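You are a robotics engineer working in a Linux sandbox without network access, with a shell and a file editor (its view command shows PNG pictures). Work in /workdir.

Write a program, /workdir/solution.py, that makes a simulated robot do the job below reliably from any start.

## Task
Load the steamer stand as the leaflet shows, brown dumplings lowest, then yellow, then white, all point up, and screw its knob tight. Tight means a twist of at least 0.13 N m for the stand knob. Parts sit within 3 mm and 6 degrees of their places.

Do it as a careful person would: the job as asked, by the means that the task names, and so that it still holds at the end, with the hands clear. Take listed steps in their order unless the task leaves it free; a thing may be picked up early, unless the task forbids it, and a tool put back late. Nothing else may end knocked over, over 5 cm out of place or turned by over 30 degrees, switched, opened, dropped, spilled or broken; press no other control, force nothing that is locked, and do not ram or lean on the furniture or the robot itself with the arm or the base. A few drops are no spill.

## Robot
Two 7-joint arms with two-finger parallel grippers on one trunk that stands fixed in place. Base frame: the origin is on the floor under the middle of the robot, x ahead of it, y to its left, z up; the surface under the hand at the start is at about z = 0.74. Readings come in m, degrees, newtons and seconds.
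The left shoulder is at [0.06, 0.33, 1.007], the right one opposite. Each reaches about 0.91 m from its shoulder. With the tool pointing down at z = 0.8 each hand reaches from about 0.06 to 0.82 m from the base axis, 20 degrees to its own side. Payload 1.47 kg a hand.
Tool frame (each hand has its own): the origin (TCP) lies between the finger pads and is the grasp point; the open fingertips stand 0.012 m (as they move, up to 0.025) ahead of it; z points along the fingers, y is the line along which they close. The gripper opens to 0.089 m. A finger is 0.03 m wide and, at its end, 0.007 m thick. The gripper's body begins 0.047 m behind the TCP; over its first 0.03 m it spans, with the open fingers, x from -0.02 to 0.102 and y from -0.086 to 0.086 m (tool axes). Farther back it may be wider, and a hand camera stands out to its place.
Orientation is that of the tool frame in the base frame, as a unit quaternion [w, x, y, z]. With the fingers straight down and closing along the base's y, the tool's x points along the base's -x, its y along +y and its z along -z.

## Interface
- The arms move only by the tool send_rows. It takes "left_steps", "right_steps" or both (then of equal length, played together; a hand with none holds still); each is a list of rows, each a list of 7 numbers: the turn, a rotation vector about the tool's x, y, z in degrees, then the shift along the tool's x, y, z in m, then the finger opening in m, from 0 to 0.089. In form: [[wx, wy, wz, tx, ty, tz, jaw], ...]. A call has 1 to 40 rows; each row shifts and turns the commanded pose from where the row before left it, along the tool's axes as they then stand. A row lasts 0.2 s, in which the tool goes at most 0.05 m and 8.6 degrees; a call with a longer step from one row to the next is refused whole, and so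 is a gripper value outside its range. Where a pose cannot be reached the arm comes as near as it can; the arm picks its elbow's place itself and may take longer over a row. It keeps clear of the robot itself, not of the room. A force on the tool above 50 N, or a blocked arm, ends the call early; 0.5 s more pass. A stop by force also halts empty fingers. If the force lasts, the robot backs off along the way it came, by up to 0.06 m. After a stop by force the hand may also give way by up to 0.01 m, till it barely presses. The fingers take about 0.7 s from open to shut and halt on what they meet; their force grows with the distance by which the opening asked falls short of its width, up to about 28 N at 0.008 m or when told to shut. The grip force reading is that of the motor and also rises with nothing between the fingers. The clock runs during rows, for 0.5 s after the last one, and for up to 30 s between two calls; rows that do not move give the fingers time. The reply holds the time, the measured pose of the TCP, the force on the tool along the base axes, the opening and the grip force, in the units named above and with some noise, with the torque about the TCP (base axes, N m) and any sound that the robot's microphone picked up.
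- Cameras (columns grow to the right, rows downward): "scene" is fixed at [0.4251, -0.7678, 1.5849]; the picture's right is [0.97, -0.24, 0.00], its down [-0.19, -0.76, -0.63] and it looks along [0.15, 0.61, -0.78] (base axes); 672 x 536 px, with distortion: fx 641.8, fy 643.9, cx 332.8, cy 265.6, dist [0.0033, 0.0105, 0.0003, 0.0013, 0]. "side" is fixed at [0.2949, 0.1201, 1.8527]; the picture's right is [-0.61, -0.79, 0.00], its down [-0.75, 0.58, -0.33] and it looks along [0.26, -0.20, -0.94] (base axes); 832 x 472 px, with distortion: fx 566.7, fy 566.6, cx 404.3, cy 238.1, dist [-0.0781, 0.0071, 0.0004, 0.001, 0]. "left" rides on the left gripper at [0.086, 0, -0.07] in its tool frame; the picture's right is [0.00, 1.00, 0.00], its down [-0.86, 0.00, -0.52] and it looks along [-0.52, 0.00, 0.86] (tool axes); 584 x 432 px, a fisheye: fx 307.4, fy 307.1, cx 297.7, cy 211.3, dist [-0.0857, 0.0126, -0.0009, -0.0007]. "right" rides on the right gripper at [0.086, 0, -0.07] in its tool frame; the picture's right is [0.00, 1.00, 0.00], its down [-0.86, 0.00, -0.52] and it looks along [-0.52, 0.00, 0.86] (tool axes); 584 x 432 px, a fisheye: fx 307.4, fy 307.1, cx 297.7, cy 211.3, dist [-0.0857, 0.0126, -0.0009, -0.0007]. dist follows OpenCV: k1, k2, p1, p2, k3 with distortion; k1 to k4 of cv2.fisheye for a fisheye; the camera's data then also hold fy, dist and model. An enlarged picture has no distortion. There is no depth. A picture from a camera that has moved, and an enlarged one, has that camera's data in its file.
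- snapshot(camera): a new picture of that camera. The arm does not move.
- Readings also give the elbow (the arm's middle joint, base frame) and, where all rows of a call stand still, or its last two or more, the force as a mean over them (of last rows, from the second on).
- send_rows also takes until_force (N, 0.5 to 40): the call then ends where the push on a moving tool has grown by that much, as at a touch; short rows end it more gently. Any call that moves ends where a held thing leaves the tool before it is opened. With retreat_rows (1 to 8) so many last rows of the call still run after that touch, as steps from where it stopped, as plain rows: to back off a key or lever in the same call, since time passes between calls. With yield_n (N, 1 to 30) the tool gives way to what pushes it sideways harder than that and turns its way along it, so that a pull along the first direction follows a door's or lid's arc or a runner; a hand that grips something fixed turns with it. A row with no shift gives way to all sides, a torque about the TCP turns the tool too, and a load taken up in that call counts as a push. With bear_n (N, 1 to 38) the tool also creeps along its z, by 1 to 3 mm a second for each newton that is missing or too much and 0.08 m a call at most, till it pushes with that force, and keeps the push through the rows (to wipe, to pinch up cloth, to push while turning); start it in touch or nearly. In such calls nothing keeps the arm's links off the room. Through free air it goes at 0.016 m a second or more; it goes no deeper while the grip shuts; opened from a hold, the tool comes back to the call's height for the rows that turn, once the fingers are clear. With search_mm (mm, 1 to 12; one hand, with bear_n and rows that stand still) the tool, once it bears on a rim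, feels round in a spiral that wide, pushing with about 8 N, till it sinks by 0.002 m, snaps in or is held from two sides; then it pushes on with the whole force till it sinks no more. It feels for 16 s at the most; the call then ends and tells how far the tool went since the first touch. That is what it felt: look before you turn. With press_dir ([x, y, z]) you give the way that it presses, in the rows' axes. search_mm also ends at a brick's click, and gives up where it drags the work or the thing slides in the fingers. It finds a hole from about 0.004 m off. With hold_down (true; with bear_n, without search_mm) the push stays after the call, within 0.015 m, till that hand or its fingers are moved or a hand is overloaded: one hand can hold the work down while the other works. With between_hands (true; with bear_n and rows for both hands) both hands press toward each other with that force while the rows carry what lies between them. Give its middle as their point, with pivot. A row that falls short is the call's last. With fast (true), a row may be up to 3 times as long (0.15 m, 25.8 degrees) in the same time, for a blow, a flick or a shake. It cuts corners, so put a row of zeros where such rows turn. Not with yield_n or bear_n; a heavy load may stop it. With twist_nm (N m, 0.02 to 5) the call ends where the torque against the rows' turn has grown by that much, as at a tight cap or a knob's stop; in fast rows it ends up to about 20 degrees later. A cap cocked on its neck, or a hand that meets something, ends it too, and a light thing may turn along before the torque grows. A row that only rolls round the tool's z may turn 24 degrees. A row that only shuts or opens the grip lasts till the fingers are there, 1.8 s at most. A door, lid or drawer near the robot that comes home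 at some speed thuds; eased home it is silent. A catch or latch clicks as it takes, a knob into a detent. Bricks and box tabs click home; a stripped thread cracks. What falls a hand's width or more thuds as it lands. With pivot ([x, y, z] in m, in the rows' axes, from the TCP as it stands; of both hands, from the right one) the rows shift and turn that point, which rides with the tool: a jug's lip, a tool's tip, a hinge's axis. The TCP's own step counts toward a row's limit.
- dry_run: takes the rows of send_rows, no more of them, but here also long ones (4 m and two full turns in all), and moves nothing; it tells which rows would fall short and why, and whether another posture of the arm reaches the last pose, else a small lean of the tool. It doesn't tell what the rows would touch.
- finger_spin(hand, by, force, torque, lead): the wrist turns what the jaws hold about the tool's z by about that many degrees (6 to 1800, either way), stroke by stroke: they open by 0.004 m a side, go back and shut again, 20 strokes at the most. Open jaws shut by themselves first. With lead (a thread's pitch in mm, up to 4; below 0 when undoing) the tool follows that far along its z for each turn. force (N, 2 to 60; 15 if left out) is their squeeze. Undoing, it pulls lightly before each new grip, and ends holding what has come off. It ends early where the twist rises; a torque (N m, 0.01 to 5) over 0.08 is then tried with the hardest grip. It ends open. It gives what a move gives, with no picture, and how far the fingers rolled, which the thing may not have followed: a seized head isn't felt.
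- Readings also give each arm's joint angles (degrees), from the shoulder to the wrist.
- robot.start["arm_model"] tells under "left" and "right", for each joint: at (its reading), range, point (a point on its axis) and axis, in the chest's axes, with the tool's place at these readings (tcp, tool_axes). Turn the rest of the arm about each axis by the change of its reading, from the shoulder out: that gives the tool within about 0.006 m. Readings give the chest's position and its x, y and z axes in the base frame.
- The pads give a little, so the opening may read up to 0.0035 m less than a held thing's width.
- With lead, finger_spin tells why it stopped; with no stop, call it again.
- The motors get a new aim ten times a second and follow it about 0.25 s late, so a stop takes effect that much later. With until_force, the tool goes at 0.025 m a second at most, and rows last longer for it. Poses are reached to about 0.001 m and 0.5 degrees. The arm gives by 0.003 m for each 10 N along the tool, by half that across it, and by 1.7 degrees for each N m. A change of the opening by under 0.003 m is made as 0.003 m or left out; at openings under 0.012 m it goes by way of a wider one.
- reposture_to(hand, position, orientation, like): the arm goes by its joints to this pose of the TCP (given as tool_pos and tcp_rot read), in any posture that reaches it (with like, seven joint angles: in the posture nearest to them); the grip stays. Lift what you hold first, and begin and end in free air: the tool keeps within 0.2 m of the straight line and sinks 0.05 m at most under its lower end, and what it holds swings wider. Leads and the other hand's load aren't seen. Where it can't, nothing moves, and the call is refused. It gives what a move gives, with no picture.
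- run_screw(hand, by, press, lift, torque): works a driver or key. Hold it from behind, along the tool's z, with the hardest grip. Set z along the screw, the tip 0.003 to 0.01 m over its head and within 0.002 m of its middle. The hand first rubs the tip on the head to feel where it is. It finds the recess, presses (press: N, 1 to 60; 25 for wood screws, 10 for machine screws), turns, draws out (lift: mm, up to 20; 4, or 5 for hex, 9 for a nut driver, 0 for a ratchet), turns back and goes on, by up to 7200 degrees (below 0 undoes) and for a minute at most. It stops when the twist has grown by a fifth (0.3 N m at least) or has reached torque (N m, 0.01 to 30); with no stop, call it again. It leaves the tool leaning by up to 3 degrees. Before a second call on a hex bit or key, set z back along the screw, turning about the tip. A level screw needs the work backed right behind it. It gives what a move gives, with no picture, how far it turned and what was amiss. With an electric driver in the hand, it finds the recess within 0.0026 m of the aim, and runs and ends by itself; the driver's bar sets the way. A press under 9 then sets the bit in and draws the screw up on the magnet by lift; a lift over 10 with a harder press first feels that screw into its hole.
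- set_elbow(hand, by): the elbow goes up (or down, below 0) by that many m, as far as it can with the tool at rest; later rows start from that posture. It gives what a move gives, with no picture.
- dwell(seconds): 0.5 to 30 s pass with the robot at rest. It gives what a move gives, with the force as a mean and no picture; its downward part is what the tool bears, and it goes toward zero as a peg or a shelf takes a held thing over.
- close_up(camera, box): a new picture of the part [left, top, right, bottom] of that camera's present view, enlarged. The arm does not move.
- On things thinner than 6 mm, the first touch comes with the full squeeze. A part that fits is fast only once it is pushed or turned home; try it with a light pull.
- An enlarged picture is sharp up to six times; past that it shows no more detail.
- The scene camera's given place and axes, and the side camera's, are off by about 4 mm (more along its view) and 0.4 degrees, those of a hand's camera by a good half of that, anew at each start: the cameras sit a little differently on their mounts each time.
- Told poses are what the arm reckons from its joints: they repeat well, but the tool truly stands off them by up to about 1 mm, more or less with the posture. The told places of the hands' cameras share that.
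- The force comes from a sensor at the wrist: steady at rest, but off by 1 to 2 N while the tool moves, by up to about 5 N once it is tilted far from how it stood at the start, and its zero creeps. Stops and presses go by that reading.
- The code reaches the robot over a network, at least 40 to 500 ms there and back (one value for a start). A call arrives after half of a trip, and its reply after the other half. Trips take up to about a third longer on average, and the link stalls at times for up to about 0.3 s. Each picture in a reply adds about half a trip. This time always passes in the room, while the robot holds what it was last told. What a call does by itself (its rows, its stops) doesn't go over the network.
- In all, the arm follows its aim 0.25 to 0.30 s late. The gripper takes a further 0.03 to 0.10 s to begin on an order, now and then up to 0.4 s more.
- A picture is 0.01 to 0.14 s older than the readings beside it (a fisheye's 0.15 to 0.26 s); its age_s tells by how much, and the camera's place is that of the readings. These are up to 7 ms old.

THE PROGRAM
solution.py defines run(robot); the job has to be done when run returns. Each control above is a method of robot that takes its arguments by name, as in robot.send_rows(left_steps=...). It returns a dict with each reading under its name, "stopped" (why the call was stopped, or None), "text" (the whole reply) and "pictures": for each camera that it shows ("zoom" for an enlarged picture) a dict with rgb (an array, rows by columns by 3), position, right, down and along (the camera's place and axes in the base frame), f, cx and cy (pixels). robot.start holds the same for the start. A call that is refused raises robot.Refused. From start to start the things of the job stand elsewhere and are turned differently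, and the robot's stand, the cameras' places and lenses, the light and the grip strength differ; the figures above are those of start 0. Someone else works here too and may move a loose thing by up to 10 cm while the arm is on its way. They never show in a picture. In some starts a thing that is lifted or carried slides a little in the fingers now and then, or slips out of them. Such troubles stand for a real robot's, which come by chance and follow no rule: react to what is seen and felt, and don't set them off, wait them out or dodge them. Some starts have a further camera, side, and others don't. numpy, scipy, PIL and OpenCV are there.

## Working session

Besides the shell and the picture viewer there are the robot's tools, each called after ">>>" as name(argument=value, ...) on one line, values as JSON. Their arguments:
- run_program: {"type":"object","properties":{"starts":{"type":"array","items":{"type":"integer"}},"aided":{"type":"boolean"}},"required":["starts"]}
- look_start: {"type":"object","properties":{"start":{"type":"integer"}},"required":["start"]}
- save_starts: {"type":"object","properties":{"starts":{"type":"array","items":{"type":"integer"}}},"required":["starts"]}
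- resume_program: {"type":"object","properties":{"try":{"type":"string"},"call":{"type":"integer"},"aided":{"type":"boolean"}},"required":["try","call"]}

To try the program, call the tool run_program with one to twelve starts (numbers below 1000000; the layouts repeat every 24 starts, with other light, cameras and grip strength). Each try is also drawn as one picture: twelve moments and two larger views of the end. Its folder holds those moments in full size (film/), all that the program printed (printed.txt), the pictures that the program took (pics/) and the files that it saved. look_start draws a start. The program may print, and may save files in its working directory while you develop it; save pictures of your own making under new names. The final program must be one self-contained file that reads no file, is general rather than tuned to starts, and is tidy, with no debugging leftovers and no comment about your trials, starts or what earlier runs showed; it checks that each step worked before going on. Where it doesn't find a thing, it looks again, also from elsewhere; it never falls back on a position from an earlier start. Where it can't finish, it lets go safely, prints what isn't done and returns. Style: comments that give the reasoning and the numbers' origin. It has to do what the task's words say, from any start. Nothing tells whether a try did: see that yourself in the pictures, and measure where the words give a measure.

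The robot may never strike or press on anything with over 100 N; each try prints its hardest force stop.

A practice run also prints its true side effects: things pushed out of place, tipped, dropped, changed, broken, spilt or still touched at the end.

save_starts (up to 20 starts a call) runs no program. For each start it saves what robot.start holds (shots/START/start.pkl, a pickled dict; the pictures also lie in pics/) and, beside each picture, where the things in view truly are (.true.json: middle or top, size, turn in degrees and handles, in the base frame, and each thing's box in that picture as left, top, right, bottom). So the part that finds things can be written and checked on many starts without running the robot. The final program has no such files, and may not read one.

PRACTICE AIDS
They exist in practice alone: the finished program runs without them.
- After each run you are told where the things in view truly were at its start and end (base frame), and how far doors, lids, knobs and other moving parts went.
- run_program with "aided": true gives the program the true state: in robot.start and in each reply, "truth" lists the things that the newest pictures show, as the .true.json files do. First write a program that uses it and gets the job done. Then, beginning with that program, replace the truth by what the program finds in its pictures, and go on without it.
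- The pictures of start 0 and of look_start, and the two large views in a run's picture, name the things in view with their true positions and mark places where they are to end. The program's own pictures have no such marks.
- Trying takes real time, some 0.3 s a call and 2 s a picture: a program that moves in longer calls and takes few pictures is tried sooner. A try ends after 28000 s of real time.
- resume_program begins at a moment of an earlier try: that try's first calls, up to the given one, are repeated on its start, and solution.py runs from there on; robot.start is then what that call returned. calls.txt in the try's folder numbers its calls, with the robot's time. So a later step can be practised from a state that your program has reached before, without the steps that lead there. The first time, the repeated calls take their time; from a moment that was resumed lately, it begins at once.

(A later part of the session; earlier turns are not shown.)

```bash
cd /workdir; cat build.sh; wc -l src/* exp/log.py; cat src/a_head.py src/b_view.py
```

```text
#!/bin/sh
cd /workdir; cat src/a_head.py src/b_view.py src/c_find.py src/d_scene.py src/d_arm.py src/e_job.py > solution.py
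[ "$1" = dev ] && cat exp/log.py >> solution.py
[ -n "$2" ] && cat $2 >> solution.py
python3 -m pyflakes solution.py 2>/dev/null; python3 -c "import ast;ast.parse(open('solution.py').read())"; wc -l solution.py
  122 src/a_head.py
  145 src/b_view.py
  209 src/c_find.py
  169 src/d_arm.py
  121 src/d_scene.py
  350 src/e_job.py
   48 exp/log.py
 1164 total
"""Loads the steamer stand and screws its knob tight."""
from dataclasses import dataclass, field
from functools import lru_cache
from itertools import product

import cv2
import numpy as np
from scipy import ndimage
from scipy.optimize import least_squares
from scipy.spatial.distance import cdist
from scipy.spatial.transform import Rotation
from scipy.stats import siegelslopes

MM = 0.001
UP = np.array([0.0, 0.0, 1.0])
OPEN = 0.089

# Heights, measured in pictures and by touch; they belong to the table and the steamer.
TABLE, TRAY, RIM = 0.740, 0.744, 0.752      # the table, a tray's floor, a tray's rim
BOSS, ROD_TOP = 0.754, 0.899                # where the first plate rests, where the rod ends
STOREY = 0.044                              # a plate and a sleeve, 22 mm each
FACE = 0.012                                # a plate's face over its underside
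CUP_OUT, CUP_DEPTH = 0.0375, 0.0095         # a cup's distance from the rod, and its depth
COLOURS = ("brown", "yellow", "white")


@dataclass
class Shape:
    steps: tuple    # the outline as (radius, height) of stacked cylinders
    grip: float     # how far over the underside the pads' low corners go
    width: float    # the opening that is read while it is held
    jaw: float      # the opening to ask for


# A dumpling dents at 7 N; asking for 2 mm under the opening read presses it with 3 to 4.5 N.
DUMPLING = Shape(((0.0165, 0.016), (0.011, 0.024), (0.004, 0.0315)), 0.005, 0.029, 0.027)
SHAPES = {"plate": Shape(((0.065, 0.015), (0.008, 0.022)), 0.0135, 0.0156, 0),
          "sleeve": Shape(((0.008, 0.022),), 0.008, 0.0156, 0),
          "knob": Shape(((0.0155, 0.028),), 0.009, 0.030, 0),
          **dict.fromkeys(COLOURS, DUMPLING)}


def heading(degrees):
    """The level unit vector(s) at that angle from the base's x axis."""
    a = np.radians(degrees)
    return np.stack([np.cos(a), np.sin(a), 0 * a], -1)


def bearing(vector):
    return float(np.degrees(np.arctan2(vector[1], vector[0])))


def wrap(degrees, period=360):
    return (degrees + period / 2) % period - period / 2


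def at_height(point, z):
    return np.array([point[0], point[1], z])


def apart(a, b):
    """Level distance between points."""
    return np.linalg.norm((np.asarray(a)[..., :2] - np.asarray(b)[..., :2]), axis=-1)


def turn(degrees):
    """The matrix of a rotation vector in degrees."""
    return Rotation.from_rotvec(np.radians(degrees)).as_matrix()


def turn_between(start, end):
    """The rotation vector, in degrees and in start's axes, that leads to end."""
    return np.degrees(Rotation.from_matrix(start.T @ end).as_rotvec())


def upright(axis):
    """The least rotation that stands an axis upright."""
    hinge = np.cross(axis, UP)
    return turn(hinge * tilt_of(axis) / max(np.linalg.norm(hinge), 1e-9))


def tilt_of(axis):
    return float(np.degrees(np.arctan2(np.hypot(axis[0], axis[1]), axis[2])))


def tool_axes(azimuth, lean=45):
    """Fingers leaning from the vertical toward azimuth, closing level, the camera on top."""
    along = heading(azimuth) * np.sin(np.radians(lean)) - UP * np.cos(np.radians(lean))
    across = heading(azimuth - 90)
    return np.column_stack([np.cross(across, along), across, along])


def finger_reach(gap):
    """How far the fingertips stand ahead of the TCP: they swing on 55 mm links, from
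    12 mm when open to 25 mm when nearly shut."""
    return np.sqrt(0.055 ** 2 - ((gap - 0.018) / 2) ** 2) - 0.030


def corner_pose(point, azimuth, gap, lean=45):
    """The pose (TCP, axes) with the pads' low corners either side of point.

    Leaning 45 degrees, the hand reaches into a cup beside the rod and in among the
    dumplings, and its camera looks straight down on what it holds.
    """
    axes = tool_axes(azimuth, lean)
    return point - axes @ (-0.015, 0, finger_reach(gap)), axes


def moved(pose, by):
    return pose[0] + by, pose[1]


def hand_boxes(gap):
    """The hand as boxes (low corner, high corner) in the tool frame, measured in pictures."""
    g, z = gap / 2 / MM, finger_reach(gap) / MM
    boxes = [((-22, -55, -170), (28, 55, -47)),     # body
             ((-56, -25, -121), (-22, 25, -83)),    # block under the body
             ((77, -13, -100), (111, 13, -67))]     # camera
    for x, y0, y1, z0, z1 in ((15, g, g + 8, z - 13, z), (15, g, g + 14, z - 40, z - 13),
                              (20, g, g + 42, -65, z - 40)):
        boxes += [((-x, y0, z0), (x, y1, z1)), ((-x, -y1, z0), (x, -y0, z1))]
    return np.array(boxes) * MM


class View:
    """A picture of a hand's camera, with that camera's pose in the base frame."""

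    def __init__(self, picture, place, axes):
        self.picture, self.place, self.axes = picture, np.asarray(place), np.asarray(axes)
        self.rgb = picture["rgb"].astype(np.float32)
        self.free = np.ones(self.rgb.shape[:2], np.uint8)

    def pixels(self, points):
        x, y, z = np.moveaxis((points - self.place) @ self.axes, -1, 0)
        lens = self.picture
        if lens.get("model") == "fisheye":
            off = np.maximum(np.hypot(x, y), 1e-9)
            angle = np.arctan2(off, z)
            gain = angle * np.polyval(np.r_[lens["dist"][::-1], 1], angle ** 2) / off
        else:
            gain = 1 / np.maximum(z, 1e-3)
        return np.stack([lens["f"] * gain * x + lens["cx"],
                         lens.get("fy", lens["f"]) * gain * y + lens["cy"]], -1)

    def sample(self, points, image=None):
        """The colours (or another image's values) at a 2-D array of points."""
        where = self.pixels(points).astype(np.float32)
        return cv2.remap(self.rgb if image is None else image, where, None, cv2.INTER_LINEAR)

    def detail(self, point):
        """Pixels per metre of a level plane at that point."""
        a, b, c = self.pixels(point + np.array([[0, 0, 0], [MM, 0, 0], [0, MM, 0]]))
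        return np.sqrt(abs(np.linalg.det([b - a, c - a]))) / MM

    def slide(self, point, z):
        """Where the line of sight to a point meets the height z."""
        return self.place + (point - self.place) * (z - self.place[2]) / (point[2] - self.place[2])

    def hide_hand(self, tcp, axes, gap):
        """Marks the fingers and the body as telling nothing about the table."""
        corners = np.array(list(np.ndindex(2, 2, 2)))
        for low, high in np.delete(hand_boxes(gap), 2, 0):
            low[2] = max(low[2], -0.075)    # what lies farther back is out of sight
            if low[2] < high[2]:
                outline = self.pixels(tcp + (low + corners * (high - low)) @ axes.T)
                cv2.fillConvexPoly(self.free, cv2.convexHull(outline.astype(np.int32)), 0)
        margin = 2 * int(self.picture["f"] * 0.008) + 3
        self.free = cv2.erode(self.free, np.ones((margin, margin), np.uint8), borderValue=0)


def camera_axes(picture):
    return np.column_stack([picture["right"], picture["down"], picture["along"]])


def fit_mount(view, gap):
    """The camera's true place in the tool frame (in which view is given), or None.

    The told place is some 2 mm off, too much for a 7 mm bore on a 6 mm rod. The black
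    fingers stand at a known place, so the camera is shifted till their outline fits.
    """
    y, z = gap / 2 + 0.0005, finger_reach(gap)
    edges = [((-0.0158, y, z - 0.034), (-0.0158, y, z - 0.002), 20),    # the pad's lower edge
             ((-0.0138, y, z), (0.0112, y, z), 20),                     # its front edge
             ((0.0142, y + 0.003, z), (0.0142, y + 0.006, z), 6)]       # the finger's tip
    points, ways = [], []
    for side in (-1, 1):
        for a, b, count in edges:
            line = np.linspace(a, b, count) * (1, side, 1)
            points += list(line)
            ways += [side * (line[1] - line[0])] * count
    points, ways = np.array(points), np.array(ways)
    grey = cv2.GaussianBlur(view.rgb.mean(2), (0, 0), 0.7)
    shift = np.zeros(3)
    for reach in (14, 6, 3):    # pixels, of which a millimetre has about three
        seen = view.pixels(points - shift * MM)
        way = view.pixels(points - shift * MM + 0.1 * ways) - seen
        out = way[:, ::-1] * (1, -1) / np.linalg.norm(way, axis=1, keepdims=True)
        steps = np.arange(-reach, reach, 0.25)
        across = (seen[:, None] + steps[:, None] * out[:, None]).astype(np.float32)
        rise = np.gradient(cv2.remap(grey, across, None, cv2.INTER_LINEAR), axis=1)
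        found = seen + steps[rise.argmax(1), None] * out
        fit = least_squares(lambda s: ((view.pixels(points - s * MM) - found) * out).sum(1),
                            shift, loss="cauchy", f_scale=reach / 8)
        shift = fit.x
    return view.place + shift * MM if np.mean(abs(fit.fun) < 1) > 0.75 else None


class Patch:
    """A square of a level plane, redrawn from a view as if seen from straight above."""

    def __init__(self, view, middle, half, scale=None):
        self.view, self.middle = view, np.asarray(middle, float)
        self.scale = scale or view.detail(self.middle)
        self.half = int(half * self.scale)
        rows, cols = np.mgrid[:2 * self.half + 1, :2 * self.half + 1]
        self.points = self.point(cols, rows)
        shrink = view.detail(self.middle) / self.scale
        self.rgb = view.sample(self.points, cv2.GaussianBlur(view.rgb, (0, 0), max(0.3, shrink / 2 - 0.2)))
        self.free = cv2.erode(view.sample(self.points, view.free), np.ones((5, 5), np.uint8)).astype(np.float32)
        # Shadows and glints make contrast and its sign worthless here, so an edge counts
        # by its direction alone (doubled, as a complex number) once it is above the grain.
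        smooth = cv2.GaussianBlur(self.rgb, (0, 0), 1.0)
        slope = np.gradient(smooth, axis=1) + 1j * np.gradient(smooth, axis=0)
        power = (abs(slope) ** 2).sum(2)
        grain = np.percentile(power[self.free > 0], 30) if self.free.any() else 1
        self.edges = self.free * (slope ** 2).sum(2) / (power + 12 * grain + 0.1)

    def point(self, col, row):
        col, row = np.asarray(col, float), np.asarray(row, float)
        return self.middle + np.stack([col - self.half, row - self.half, 0 * col], -1) / self.scale

    def band(self, inner, outer):
        """Weights of a ring-shaped filter, and the angle of each of its pixels."""
        n = int(outer * self.scale) + 2
        offset = (np.arange(-n, n + 1) + 1j * np.arange(-n, n + 1)[:, None])
        off = abs(offset)
        weight = np.clip(np.minimum(off - inner * self.scale, outer * self.scale - off) + 1, 0, 1)
        return weight / weight.sum(), np.angle(offset)

    def gather(self, image, kernel):
        return cv2.filter2D(np.float32(image), -1, np.float32(kernel), borderType=cv2.BORDER_CONSTANT)

    def roundness(self, inner, outer=None, least=0.6, strict=0):
        """For each pixel, the share of a ring round it that is edges running along the ring.
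        Straight edges, which touch any ring somewhere, count against it by strict."""
        weight, angle = self.band(inner, outer or inner)
        total = (self.gather(self.edges.real, weight * np.cos(2 * angle))
                 + self.gather(self.edges.imag, weight * np.sin(2 * angle)))
        if strict:
            total -= strict * np.hypot(self.gather(self.edges.real, weight), self.gather(self.edges.imag, weight))
        return total / np.maximum(self.gather(self.free, weight), least)

    def peaks(self, score, least, spacing):
        """The local maxima of a score as (point, score), best first."""
        top = ndimage.maximum_filter(score, 2 * int(spacing * self.scale) + 1)
        rows, cols = np.nonzero((score == top) & (score > least))
        found = []
        for row, col in zip(rows, cols):
            near = np.s_[max(row - 2, 0):row + 3, max(col - 2, 0):col + 3]
            weight = np.maximum(score[near] - 0.8 * score[row, col], 0)
            found.append((np.tensordot(weight, self.points[near], 2) / weight.sum(), score[row, col]))
        return sorted(found, key=lambda peak: -peak[1])

    def best(self, score, within):
        """The highest peak of a score near the patch's middle, as (point, score)."""
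        peaks = self.peaks(score, 0, MM)
        return next((peak for peak in peaks if apart(peak[0], self.middle) < within), (self.middle, 0))
```

```bash
cd /workdir; cat src/c_find.py src/d_scene.py
```

```text
@dataclass(eq=False)
class Part:
    kind: str
    foot: np.ndarray        # the middle of its underside
    score: float = 1.0      # how surely it was seen
    axis: np.ndarray = field(default_factory=UP.copy)
    cup: float = 0.0        # of a plate: the bearing of one of its cups

    @property
    def radius(self):
        return SHAPES[self.kind].steps[0][0]


# A plate's twelve steam holes lie in three diamonds between the cups; as complex numbers,
# for a cup in the direction 0 (radii and angles measured in pictures from above).
HOLES = np.array([radius * MM * np.exp(1j * np.radians(group + side))
                  for group in (60, 180, 300) for radius, side in ((34, 0), (56, 0), (46, -9), (46, 9))])


def find_holes(patch):
    """The dark dots of a steam hole's size, 4.5 mm, as complex numbers."""
    grey = patch.rgb.mean(2)
    inside = patch.gather(grey, patch.band(0, 1.3 * MM)[0])
    around = patch.gather(grey, patch.band(3.2 * MM, 3.6 * MM)[0])
    score = patch.roundness(2.25 * MM, least=0.9) * (inside < 0.92 * around)
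    return np.array([complex(*point[:2]) for point, _ in patch.peaks(score, 0.4, 2 * MM)[:200]])


def fit_plate(patch, middle, pose, seen, model):
    """A plate's place and lean from the perspective of its holes."""
    pixels = patch.view.pixels(np.column_stack([seen.real, seen.imag, np.full(len(seen), patch.middle[2])]))
    holes = np.column_stack([model.real, model.imag, np.zeros(len(model))])

    def misfit(p):    # few holes tell little about the lean, which is then taken as level
        points = p[:3] * MM + holes @ (turn([*p[3:5], 0]) @ turn(UP * p[5])).T
        return np.r_[(patch.view.pixels(points) - pixels).ravel(), 0.1 * p[3:5]]

    p = least_squares(misfit, [middle.real / MM, middle.imag / MM, patch.middle[2] / MM, 0, 0,
                               np.degrees(np.angle(pose))], loss="soft_l1").x
    axis = turn([*p[3:5], 0])[:, 2]
    return Part("plate", p[:3] * MM - FACE * axis, len(seen) / 12, axis, p[5])


def find_plates(patch, slack=1.5 * MM):
    """The plates whose faces lie about in the patch's plane. Their shiny outlines mislead,
    so they are found by the pattern of their holes."""
    dots, plates = find_holes(patch), []
    while len(dots) >= 6:
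        span = dots[None, :] - dots[:, None]
        best = (0,)
        for inner, outer in zip(*np.nonzero(abs(abs(span) - 22 * MM) < 2 * MM)):
            pose = span[inner, outer] / (HOLES[1] - HOLES[0])
            pose /= abs(pose)
            middle = (dots[inner] + dots[outer] - pose * (HOLES[0] + HOLES[1])) / 2
            for reach in (5 * slack, 2 * slack, slack):
                off = abs(middle + pose * HOLES[:, None] - dots)
                hits = off.min(1) < reach
                seen, model = dots[off.argmin(1)[hits]], HOLES[hits]
                if len(seen) < 5:
                    break
                pose = np.vdot(model - model.mean(), seen) / np.sum(abs(model - model.mean()) ** 2)
                middle = seen.mean() - pose * model.mean()
            if len(seen) > best[0] and abs(abs(pose) - 1) < 0.06:
                best = (len(seen), middle, pose, seen, model)
        if best[0] < 6:
            break
        _, middle, pose, seen, model = best
        plates.append(fit_plate(patch, middle, pose, seen, model))
        dots = dots[abs(dots - middle) > 0.062]
    return plates


def tint(rgb):
    """Logarithms of red over green and of green over blue, which shade hardly changes."""
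    red, green, blue = np.log(np.moveaxis(rgb, -1, 0) + 5)
    return red - green, green - blue


def ring_of(middle, inner, outer):
    return middle + np.linspace(inner, outer, 12)[:, None, None] * heading(np.arange(0, 360, 7.5))


def kind_of(view, middle):
    """What a round thing of a dumpling's size is, going by its colour, or None.

    Over many lights: white has both tints within 0.2 of 0, yellow has 0.75 and more green
    over blue, brown 0.17 and more red over green; the tray and the mat have less red.
    """
    red, yellow = tint(np.median(view.sample(ring_of(middle, 2 * MM, 12 * MM)), (0, 1)))
    rim = view.sample(ring_of(middle, 12.5 * MM, 14 * MM)).mean(2)    # the knob's top may glint
    dark = np.percentile(rim, 30) < 0.55 * np.percentile(view.rgb.mean(2), 60)
    if yellow > 0.62 and red > -0.05:
        return "yellow"
    if red > 0.16:
        return "brown"
    if dark:
        return "knob" if red > -0.3 and yellow < 0.3 else None
    return "white" if red > -0.14 and -0.08 < yellow < 0.3 else None


def find_parts(view, middle, half):
    """The dumplings, sleeves and knobs that seem to stand on the table or the trays."""
    found = []
    patch = Patch(view, at_height(middle, TRAY + 0.009), half, 1400)
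    for place, score in patch.peaks(patch.roundness(15.3 * MM, 16.3 * MM, 0.8, strict=0.7), 0.25, 0.012):
        found.append(Part(kind_of(view, place), at_height(place, TRAY), score))
    patch = Patch(view, at_height(middle, TRAY + 0.022), half, 1400)
    rings = np.minimum(patch.roundness(8 * MM, least=0.8, strict=0.3), patch.roundness(3.5 * MM, 4 * MM, 0.8))
    for place, score in patch.peaks(rings, 0.3, 0.012):
        red, yellow = tint(np.median(view.sample(ring_of(place, 5 * MM, 7 * MM)), (0, 1)))
        if abs(red) < 0.15 and abs(yellow) < 0.2:
            found.append(Part("sleeve", at_height(place, TRAY), score))
    return [part for part in found if part.kind]


def find_ring(view, near, within, *radii, scale=3000):
    """The middle of level concentric rings of these radii, and how well they show."""
    patch = Patch(view, near, within + max(radii) + 0.003, scale)
    return patch.best(np.mean([patch.roundness(radius, strict=0.3) for radius in radii], 0), within)


def find_point(view, band, within=0.012):
    """Where the pleats of a dumpling meet, given the middle of its widest band, and how
    clearly: seen from there, its shading changes in sharp steps."""
    patch = Patch(view, band, within + 0.011, 5000)
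    grey = np.log(cv2.GaussianBlur(patch.rgb.mean(2), (0, 0), 0.8) + 10)
    body = np.float32(apart(patch.points, band) < 0.0145) * patch.free
    steps = np.arange(-within, within, 0.4 * MM)
    tries = np.stack(np.meshgrid(steps, steps), -1).reshape(-1, 1, 2)
    total, count = 0, 0
    for radius in np.arange(2.5, 10, 0.5) * MM:
        where = np.float32((tries + radius * heading(np.arange(0, 365, 5))[:, :2]) * patch.scale + patch.half)
        inside = cv2.remap(body, where, None, cv2.INTER_LINEAR)
        inside = inside[:, 1:] * inside[:, :-1]
        total += inside * np.clip(np.diff(cv2.remap(grey, where, None, cv2.INTER_LINEAR), axis=1), -0.15, 0.15)
        count += inside
    sharp = np.sqrt(((total / (count + 3)) ** 2).sum(1))
    return band + np.r_[tries[sharp.argmax(), 0], 0], sharp.max() / np.percentile(sharp, 90)


def find_dumpling(view, foot, within):
    """The dumpling that stands, more or less upright, near foot. Its band is 32 mm wide
    10 mm over the underside, and its point lies 21.5 mm from the band's middle."""
    band, score = find_ring(view, foot + 0.010 * UP, within, 15.3 * MM, 15.9 * MM)
    sight, clear = find_point(view, band)
    point = view.slide(sight, band[2] + 0.0215)
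    for _ in range(3):    # a leaning point is lower
        point = view.slide(sight, band[2] + np.sqrt(max(0.0215 ** 2 - apart(point, band) ** 2, 0)))
    axis = (point - band) / np.linalg.norm(point - band)
    part = Part(kind_of(view, band), band - 0.010 * axis, score, axis)
    part.clear = clear
    return part


def find_upright(view, kind, foot, within):
    """The sleeve or the knob near foot, by the rings of its top."""
    height = SHAPES[kind].steps[-1][1]
    radii = (8 * MM, 3.5 * MM, 4.5 * MM) if kind == "sleeve" else (12 * MM, 14.5 * MM)
    top, score = find_ring(view, foot + height * UP, within, *radii)
    return Part(kind, top - height * UP, score)


def chart(views, z, test, bridge=1):
    """The points of a level grid over the table that pass a colour test in nearly all views
    of them, as one array for each large connected region. What stands higher drops out,
    since each view throws it onto another place."""
    grid = np.stack(np.meshgrid(np.arange(0.35, 1.1, 0.002), np.arange(-0.7, 0.7, 0.002), z), -1)[:, :, 0]
    seen = [view.sample(grid, view.free) > 0 for view in views]
    votes = [free & test(view.sample(grid, cv2.blur(view.rgb, (3, 3)))) for view, free in zip(views, seen)]
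    passed = ndimage.binary_opening(sum(votes) > 0.7 * sum(seen), iterations=2)
    regions, count = ndimage.label(ndimage.binary_dilation(passed, iterations=bridge))
    regions = [grid[passed & (regions == k + 1)] for k in range(count)]
    return [region for region in regions if len(region) > 4000]


def find_trays(views):
    """The corners of each tray's rim."""
    def blue_or_green(rgb):
        red, yellow = tint(rgb)
        return (red + yellow < -0.18) | (red < -0.18)
    return [cv2.boxPoints(cv2.minAreaRect(np.float32(region[:, :2])))
            for region in chart(views, RIM, blue_or_green, bridge=15)]


def find_table(views):
    """The corners (low, high) of the wood that was seen."""
    def wood(rgb):
        red, yellow = tint(rgb)
        return (red > 0.17) & (yellow < 0.7)
    return np.percentile(max(chart(views, TABLE, wood, bridge=15), key=len)[:, :2], (0.2, 99.8), axis=0)


def find_leaflet(views):
    """The ends (right, left) of the leaflet's front foot, or None."""
    def paper(rgb):
        red, yellow = tint(rgb)
        return (abs(red) < 0.17) & (abs(yellow - 0.08) < 0.2)
    def behind(region):
        return np.sum((region[:, 0] > 0.75) & (abs(region[:, 1]) < 0.35))
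    region = max(chart(views, TABLE, paper), key=behind, default=None)
    if region is None or behind(region) < 2000:
        return None
    y = np.unique(region[:, 1])
    x = ndimage.minimum(region[:, 0], np.searchsorted(y, region[:, 1]), np.arange(len(y)))
    slope, offset = siegelslopes(x, y)
    straight = y[abs(x - offset - slope * y) < 0.008]
    return np.array([[offset + slope * end, end, TABLE] for end in (straight.min(), straight.max())])


def posts(points, radius, top):
    """Obstacles are upright cylinders that stand on the table: rows of x, y, radius, top."""
    points = np.atleast_2d(points)
    return np.column_stack(np.broadcast_arrays(points[:, 0], points[:, 1], radius, top))


def clearance(balls, obstacles):
    """The least distance of balls (rows of x, y, z, radius) from obstacles, up to 5 cm."""
    low, high = (balls[:, :3] - balls[:, 3:]).min(0) - 0.05, (balls[:, :3] + balls[:, 3:]).max(0) + 0.05
    near = obstacles[(obstacles[:, 3] > low[2]) & np.all(obstacles[:, :2] + obstacles[:, 2:3] > low[:2], 1)
                     & np.all(obstacles[:, :2] - obstacles[:, 2:3] < high[:2], 1)]
    balls = balls[balls[:, 2] - balls[:, 3] < near[:, 3].max(initial=0) + 0.05]
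    beside = cdist(balls[:, :2], near[:, :2]) - near[:, 2]
    above = balls[:, 2:3] - near[:, 3]
    gaps = np.hypot(np.maximum(beside, 0), np.maximum(above, 0)) + np.minimum(np.maximum(beside, above), 0)
    return (gaps - balls[:, 3:]).min(initial=0.05)


class Scene:
    """What is known of the table."""

    def __init__(self, views):
        self.bounds, self.trays = find_table(views), find_trays(views)
        self.rims = np.vstack([posts(np.linspace(a, b, 80), 0.003, RIM) for corners in self.trays
                               for a, b in zip(corners, np.roll(corners, 1, 0))] + [np.zeros((0, 4))])
        self.leaflet = np.zeros((0, 4))
        foot = find_leaflet(views)
        if foot is not None:    # a tent 0.19 deep and 0.265 high, whose front rises at 60 degrees
            back = heading(bearing(foot[1] - foot[0]) - 90)
            self.leaflet = np.vstack([posts(np.linspace(*foot, 43) + depth * back, 0.008,
                                            TABLE + min(0.015 + 1.73 * depth, 0.27))
                                      for depth in np.arange(0, 0.2, 0.012)])
        self.stand = None   # the rod's foot
        self.plates = 0     # how many are on the rod
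        self.cup = None     # the bearing of one of their cups
        self.seen = []      # whatever looked like a loose part, the surest first
        self.missed = []    # places at which a close look found nothing
        self.loose = {**dict.fromkeys(SHAPES, 3), "knob": 1}    # how many of each there must be
        self.filled = []    # which cups of the top plate hold a dumpling

    @property
    def face(self):
        """The height of the top plate's face."""
        return BOSS + FACE + STOREY * (self.plates - 1)

    @property
    def parts(self):
        """The loose parts: of each kind the surest, as many as there must be."""
        return [part for kind, count in self.loose.items()
                for part in [part for part in self.seen if part.kind == kind][:count]]

    def cups(self):
        return at_height(self.stand, self.face - CUP_DEPTH) + CUP_OUT * heading(self.cup + np.arange(0, 360, 120))

    def floor(self, point):
        inside = any(cv2.pointPolygonTest(corners, (float(point[0]), float(point[1])), False) > 0
                     for corners in self.trays)
        return TRAY if inside else TABLE

    def obstacles(self, without=None):
        found = [self.rims, self.leaflet]
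        for part in self.parts + [Part("white", self.cups()[k]) for k in self.filled]:
            if part is not without:
                found += [posts(part.foot, radius, part.foot[2] + top) for radius, top in SHAPES[part.kind].steps]
        if self.stand is not None:
            found += [posts(self.stand, 0.003, ROD_TOP), posts(self.stand, 0.06, TRAY + 0.003)]
        if self.plates:
            found += [posts(self.stand, 0.065, self.face), posts(self.stand, 0.008, self.face + 0.01),
                      posts(self.stand + 0.064 * heading(np.arange(0, 360, 3)), 0.001, self.face + 0.003)]
        return np.vstack(found)

    def hidden(self, view, point):
        """Whether the leaflet, whose drawings look like parts, or the stand is in the way."""
        screens = self.leaflet if self.stand is None else np.vstack(
            [self.leaflet, posts(self.stand, 0.06, self.face if self.plates else BOSS + 0.005)])
        sight = np.linspace(at_height(point, TABLE + 0.015), view.place, 60)
        return clearance(np.column_stack([sight, np.zeros(60)]), screens) < 0

    def find_stand(self, views, middles, half):
        """Looks for the stand's foot, or for its top plate; tells whether it was there."""
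        if self.plates:
            found = [plate for view, middle in zip(views, middles)
                     for plate in find_plates(Patch(view, at_height(middle, self.face), half))
                     if abs(plate.foot[2] + FACE - self.face) < 0.007 and apart(plate.foot, self.stand) < 0.125]
            if found:
                plate = max(found, key=lambda plate: plate.score)
                self.stand = at_height(plate.foot, TABLE)
                self.cup += wrap(plate.cup - self.cup, 120)
            return bool(found)
        patches = [Patch(view, at_height(middle, TRAY), half, 800) for view, middle in zip(views, middles)]
        found = [peak for patch in patches for peak in patch.peaks(patch.roundness(0.0595, least=0.8), 0.6, 0.05)
                 if all(apart(peak[0], part.foot) > 0.06 for part in self.parts if part.kind == "plate")]
        if found:
            self.stand = at_height(max(found, key=lambda peak: peak[1])[0], TABLE)
        return bool(found)

    def update(self, views, middles, half):
        """Replaces what was known of the loose parts wherever these views show the table."""
        def shown(part):
            rim = ring_of(part.foot, 0, part.radius + 0.005)
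            return any(np.all(abs(rim - middle)[..., :2] < half) and view.sample(rim, view.free).all()
                       and not self.hidden(view, part.foot) for view, middle in zip(views, middles))

        found = []
        for view, middle in zip(views, middles):
            plates = find_plates(Patch(view, at_height(middle, TRAY + FACE), half))
            for part in plates + find_parts(view, middle, half):
                slant = apart(part.foot, view.place) / (view.place[2] - TABLE)
                part.score *= 1 - 0.3 * min(slant, 1)    # a view from straight above counts most
                part.score *= 0.6 ** sum(apart(part.foot, place) < 0.015 for place in self.missed)
                if np.all((self.bounds[0] < part.foot[:2]) & (part.foot[:2] < self.bounds[1])):
                    if not self.hidden(view, part.foot):
                        found.append(part)
        found += [part for part in self.seen if not shown(part)]
        self.seen = []
        for part in sorted(found, key=lambda part: (part.kind != "plate", -part.score)):
            if all(apart(part.foot, other.foot) > 0.9 * (part.radius + other.radius) for other in self.seen):
                part.foot = at_height(part.foot, self.floor(part.foot))
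                self.seen.append(part)
```

```bash
cd /workdir; cat src/d_arm.py exp/log.py
```

```text
class Stuck(Exception):
    """The job cannot go on."""


class Mishap(Exception):
    """A step went wrong in a way that another look and another try may mend."""


def between(start, end, step, angle):
    """The poses that divide the straight way from start to end, the last being end."""
    spin = turn_between(start[1], end[1])
    count = int(max(np.linalg.norm(end[0] - start[0]) / step, np.linalg.norm(spin) / angle) + 1)
    return [(start[0] + share * (end[0] - start[0]), start[1] @ turn(share * spin))
            for share in np.arange(1, count + 1) / count]


@lru_cache
def hand_points(gap):
    """Points on the hand's faces, closer together where these are small."""
    found = []
    for low, high in hand_boxes(gap):
        step = np.clip(min(high - low) / 4, 0.003, 0.01)
        grid = np.stack(np.meshgrid(*[np.linspace(a, b, int((b - a) / step) + 2) for a, b in zip(low, high)]), -1)
        found.append(grid[((grid == low) | (grid == high)).any(-1)])
    return np.vstack(found)


class Arm:
    """One arm with its gripper and camera."""

    def __init__(self, robot, side):
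        self.robot, self.side = robot, side
        self.note(robot.start)
        self.shoulder = np.add(robot.start["arm_model"][side]["point"][0], robot.start["chest position"])
        self.jaw = min(self.gap, OPEN)
        self.mount = None
        self.load = None    # the held part, in the tool frame

    def note(self, reply):
        w, x, y, z = reply[self.side + "_tcp_rot"]
        self.axes = Rotation.from_quat([x, y, z, w]).as_matrix()
        self.tcp = np.array(reply[self.side + "_tool_pos"])
        self.force = np.array(reply[self.side + "_wrist_force"])
        self.torque = np.array(reply[self.side + "_wrist_torque"])
        self.gap = reply[self.side + "_finger_gap"]
        self.squeeze = reply[self.side + "_finger_force"]
        self.joints = reply[self.side + "_joint angles"]
        self.reply = reply
        return reply

    @property
    def pose(self):
        return self.tcp, self.axes

    @property
    def azimuth(self):
        return bearing(self.axes[:, 1]) + 90

    def rows(self, poses, step, angle):
        rows, last = [], self.pose
        for goal in poses:
            for pose in between(last, goal, step, angle):
                rows.append([*turn_between(last[1], pose[1]), *last[1].T @ (pose[0] - last[0]), self.jaw])
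                last = pose
            rows.append([0, 0, 0, 0, 0, 0, self.jaw])    # so that the corner is not cut
        return [[float(value) for value in row] for row in rows]

    def send(self, rows, **limits):
        """Plays rows; tells whether they all ran."""
        for first in range(0, len(rows), 40):
            if self.note(self.robot.send_rows(**{self.side + "_steps": rows[first:first + 40]}, **limits))["stopped"]:
                return False
        return True

    def move(self, *poses, step=0.04, **limits):
        """Goes straight from pose to pose and lets the arm settle; tells whether it got there."""
        rows = self.rows(poses, step, 8)
        return self.send(rows + rows[-1:], **limits) and np.linalg.norm(self.tcp - poses[-1][0]) < 0.008

    def go(self, *poses, **options):
        if not self.move(*poses, **options):
            raise Mishap(f"the {self.side} hand did not get through ({self.reply['stopped'] or 'out of reach'})")

    def reaches(self, *poses):
        reply = self.robot.dry_run(**{self.side + "_steps": self.rows(poses, 0.2, 45)})
        return not any("would fall short" in key for key in reply)

    def grip(self, jaw):
        self.jaw = jaw
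        self.send([[0, 0, 0, 0, 0, 0, jaw]])

    def reposture(self, tcp, axes):
        """Goes to a pose with the elbow up and the wrist untwisted."""
        x, y, z, w = Rotation.from_matrix(axes).as_quat()
        self.note(self.robot.reposture_to(hand=self.side, position=[float(v) for v in tcp],
                                          orientation=[float(v) for v in (w, x, y, z)],
                                          like=[bearing(tcp - self.shoulder), -10, 0, 150, 0, -10, 0]))

    def wrist(self, pose):
        """The wrist joint lies 0.247 behind the TCP and 0.076 off the tool's axis, toward
        the shoulder (from the arm model); it can be 0.648 from the shoulder at most."""
        along = pose[1][:, 2]
        back = pose[0] - 0.247 * along
        side = self.shoulder - back
        side -= along * (side @ along)
        return back + 0.076 * side / np.linalg.norm(side)

    def strain(self, pose):
        """0 while the arm is comfortable, 1 where it is stretched or folded to its limit."""
        span = np.linalg.norm(self.wrist(pose) - self.shoulder)
        return max(0, (span - 0.6) / 0.046, (0.25 - span) / 0.08)

    def balls(self, pose, gap, load=None):
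        """The hand, the wrist, the forearm's end and the load as balls, for clearance()."""
        tcp, axes = pose
        points = tcp + hand_points(round(gap, 3)) @ axes.T
        wrist = self.wrist(pose)
        joints = np.vstack([np.linspace(tcp - 0.19 * axes[:, 2], tcp - 0.27 * axes[:, 2], 3),
                            np.linspace(wrist, (wrist + self.shoulder) / 2 + 0.05 * UP, 6)])
        found = [np.column_stack([points, np.zeros(len(points))]), np.column_stack([joints, np.full(9, 0.055)])]
        if load:
            foot, height = tcp + axes @ load.foot, SHAPES[load.kind].steps[0][1]
            ring = foot + height / 2 * UP + max(load.radius - 0.01, 0) * heading(np.arange(0, 360, 10))
            found.append(np.column_stack([ring, np.full(len(ring), 0.012)]))
        return np.vstack(found)

    def calibrate(self, picture):
        """Fits the camera's mount to a picture of the open fingers; tells whether it could."""
        self.lens, self.mount_axes = picture, self.axes.T @ camera_axes(picture)
        self.told = self.axes.T @ (picture["position"] - self.tcp)
        self.mount = fit_mount(View(picture, self.told, self.mount_axes), self.gap)
        return self.mount is not None

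    def look(self, point, half):
        """An enlarged view of what lies within about half of point."""
        wide = View(self.lens, self.tcp + self.axes @ self.mount, self.axes @ self.mount_axes)
        size = self.lens["rgb"].shape[1::-1]
        reach = np.clip(self.lens["f"] * np.arctan(half / np.linalg.norm(point - wide.place)), 40, 200)
        middle = np.clip(wide.pixels(point), reach, np.array(size) - reach)
        box = [int(v) for v in (*middle - reach, *middle + reach)]
        picture = self.robot.close_up(camera=self.side, box=box)["pictures"]["zoom"]
        self.axes = camera_axes(picture) @ self.mount_axes.T    # newer and finer than the readings
        self.tcp = picture["position"] - self.axes @ self.told
        view = View(picture, self.tcp + self.axes @ self.mount, camera_axes(picture))
        view.hide_hand(self.tcp, self.axes, self.gap)
        return view

    def take(self, part):
        """Notes where a part, given in the base frame, sits in the hand."""
        self.load = Part(part.kind, self.axes.T @ (part.foot - self.tcp), axis=self.axes.T @ part.axis,
                         cup=part.cup - self.azimuth)

    def held(self):
        """The held part in the base frame."""
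        return Part(self.load.kind, self.tcp + self.axes @ self.load.foot, axis=self.axes @ self.load.axis,
                    cup=self.load.cup + self.azimuth)

    def holding(self, foot, azimuth):
        """The pose in which the held part stands upright with its underside at foot."""
        axes = tool_axes(azimuth)
        axes = upright(axes @ self.load.axis) @ axes
        return foot - axes @ self.load.foot, axes

    def check_hold(self):
        if self.gap < SHAPES[self.load.kind].jaw + 0.0005 or self.gap < SHAPES[self.load.kind].width - 0.004:
            kind, self.load = self.load.kind, None
            raise Mishap(f"the {kind} part is not in the fingers")

import pickle as _pk, sys as _sys, time as _tm
_N=[0]; _TAG=['']; _TR=[[]]; _F=open('log.txt','w'); _C=[0,0.0]
def _fmt(x):
    if isinstance(x,Part): return '<%s %s s%.2f tilt%.1f%s%s>'%(x.kind,_fmt(x.foot),x.score,tilt_of(x.axis),' cup%.1f'%x.cup if x.kind=='plate' else '',' c%.2f'%x.clear if hasattr(x,'clear') else '')
    if isinstance(x,(np.ndarray,list,tuple)): return '['+' '.join(_fmt(v) for v in x)+']'
    if isinstance(x,(float,np.floating)): return '%.4f'%x if abs(x)<2 else '%.1f'%x
    return str(x)[:90]
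def _log(*a):
    _F.write('%d %.0fs v%d '%(_C[0],_C[1],_N[0])+' '.join(_fmt(x) for x in a)+'\n'); _F.flush()
def _near(P):
    T=[t for t in _TR[0] if apart(t['centre'],P)<.03 and 'stand'!=t['name'][-5:]]
    return min(T,key=lambda t:np.linalg.norm(np.array(t['centre'])-P)) if T else None
def _jlog(self,*a):
    ex=[]
    for x in a:
        if isinstance(x,Part) and a[0] in('examine','placed','load','knob'):
            c=x.foot+x.axis*SHAPES[x.kind or 'white'].steps[-1][1]/2; t=_near(c)
            ex=['| truth',t['name'],np.round((c-t['centre'])*1e3,1).tolist().__str__(),'tilt',t['tilt']] if t else []
    _log(*a,*ex)
Job.log=_jlog
Job.log_load=lambda self,arm,held,seen:_jlog(self,'load',arm.gap,arm.squeeze,held,seen or held, seen is not None)
_look=Arm.look
def _logged(self,point,half):
    v=_look(self,point,half); _N[0]+=1
    tag=_TAG[0] or _sys._getframe(1).f_code.co_name
    rd={k:x for k,x in self.reply.items() if k not in('pictures','text','truth')}
    _pk.dump(dict(picture=v.picture,place=v.place,axes=v.axes,tcp=self.tcp,R=self.axes,gap=self.gap,read=rd,truth=_TR[0],point=point,half=half,side=self.side,mount=self.mount,load=self.load and dict(vars(self.load))),open('v%03d_%s.pkl'%(_N[0],tag),'wb'))
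    return v
Arm.look=_logged
class _Spy:
    def __init__(s,r): s.r=r; s.start=r.start; s.Refused=r.Refused
    def __getattr__(s,n):
        def f(**k):
            r=getattr(s.r,n)(**k); _C[0]+=1; _C[1]=r.get('time_s',_C[1])
            if n in('close_up','snapshot'): _TR[0]=r.get('truth',[])
            if r.get('stopped') and 'as much as was asked' not in r['stopped']: _log('STOPPED',r['stopped'][:90],r['stopped'][90:180])
            for key in r:
                if 'sound' in key or 'heard' in key or 'short' in key: _log('KEY',key,r[key])
            return r
        return f
def _mis(self):
    _log('MISHAP',_sys.exc_info()[1],[a.reply['text'][-300:].replace('\n',';') for a in self.arms if 0])
Job.on_mishap=_mis
_run=run
def run(robot):
    try: _run(_Spy(robot))
    finally: _log('END cpu %.0f'%_tm.process_time())
```

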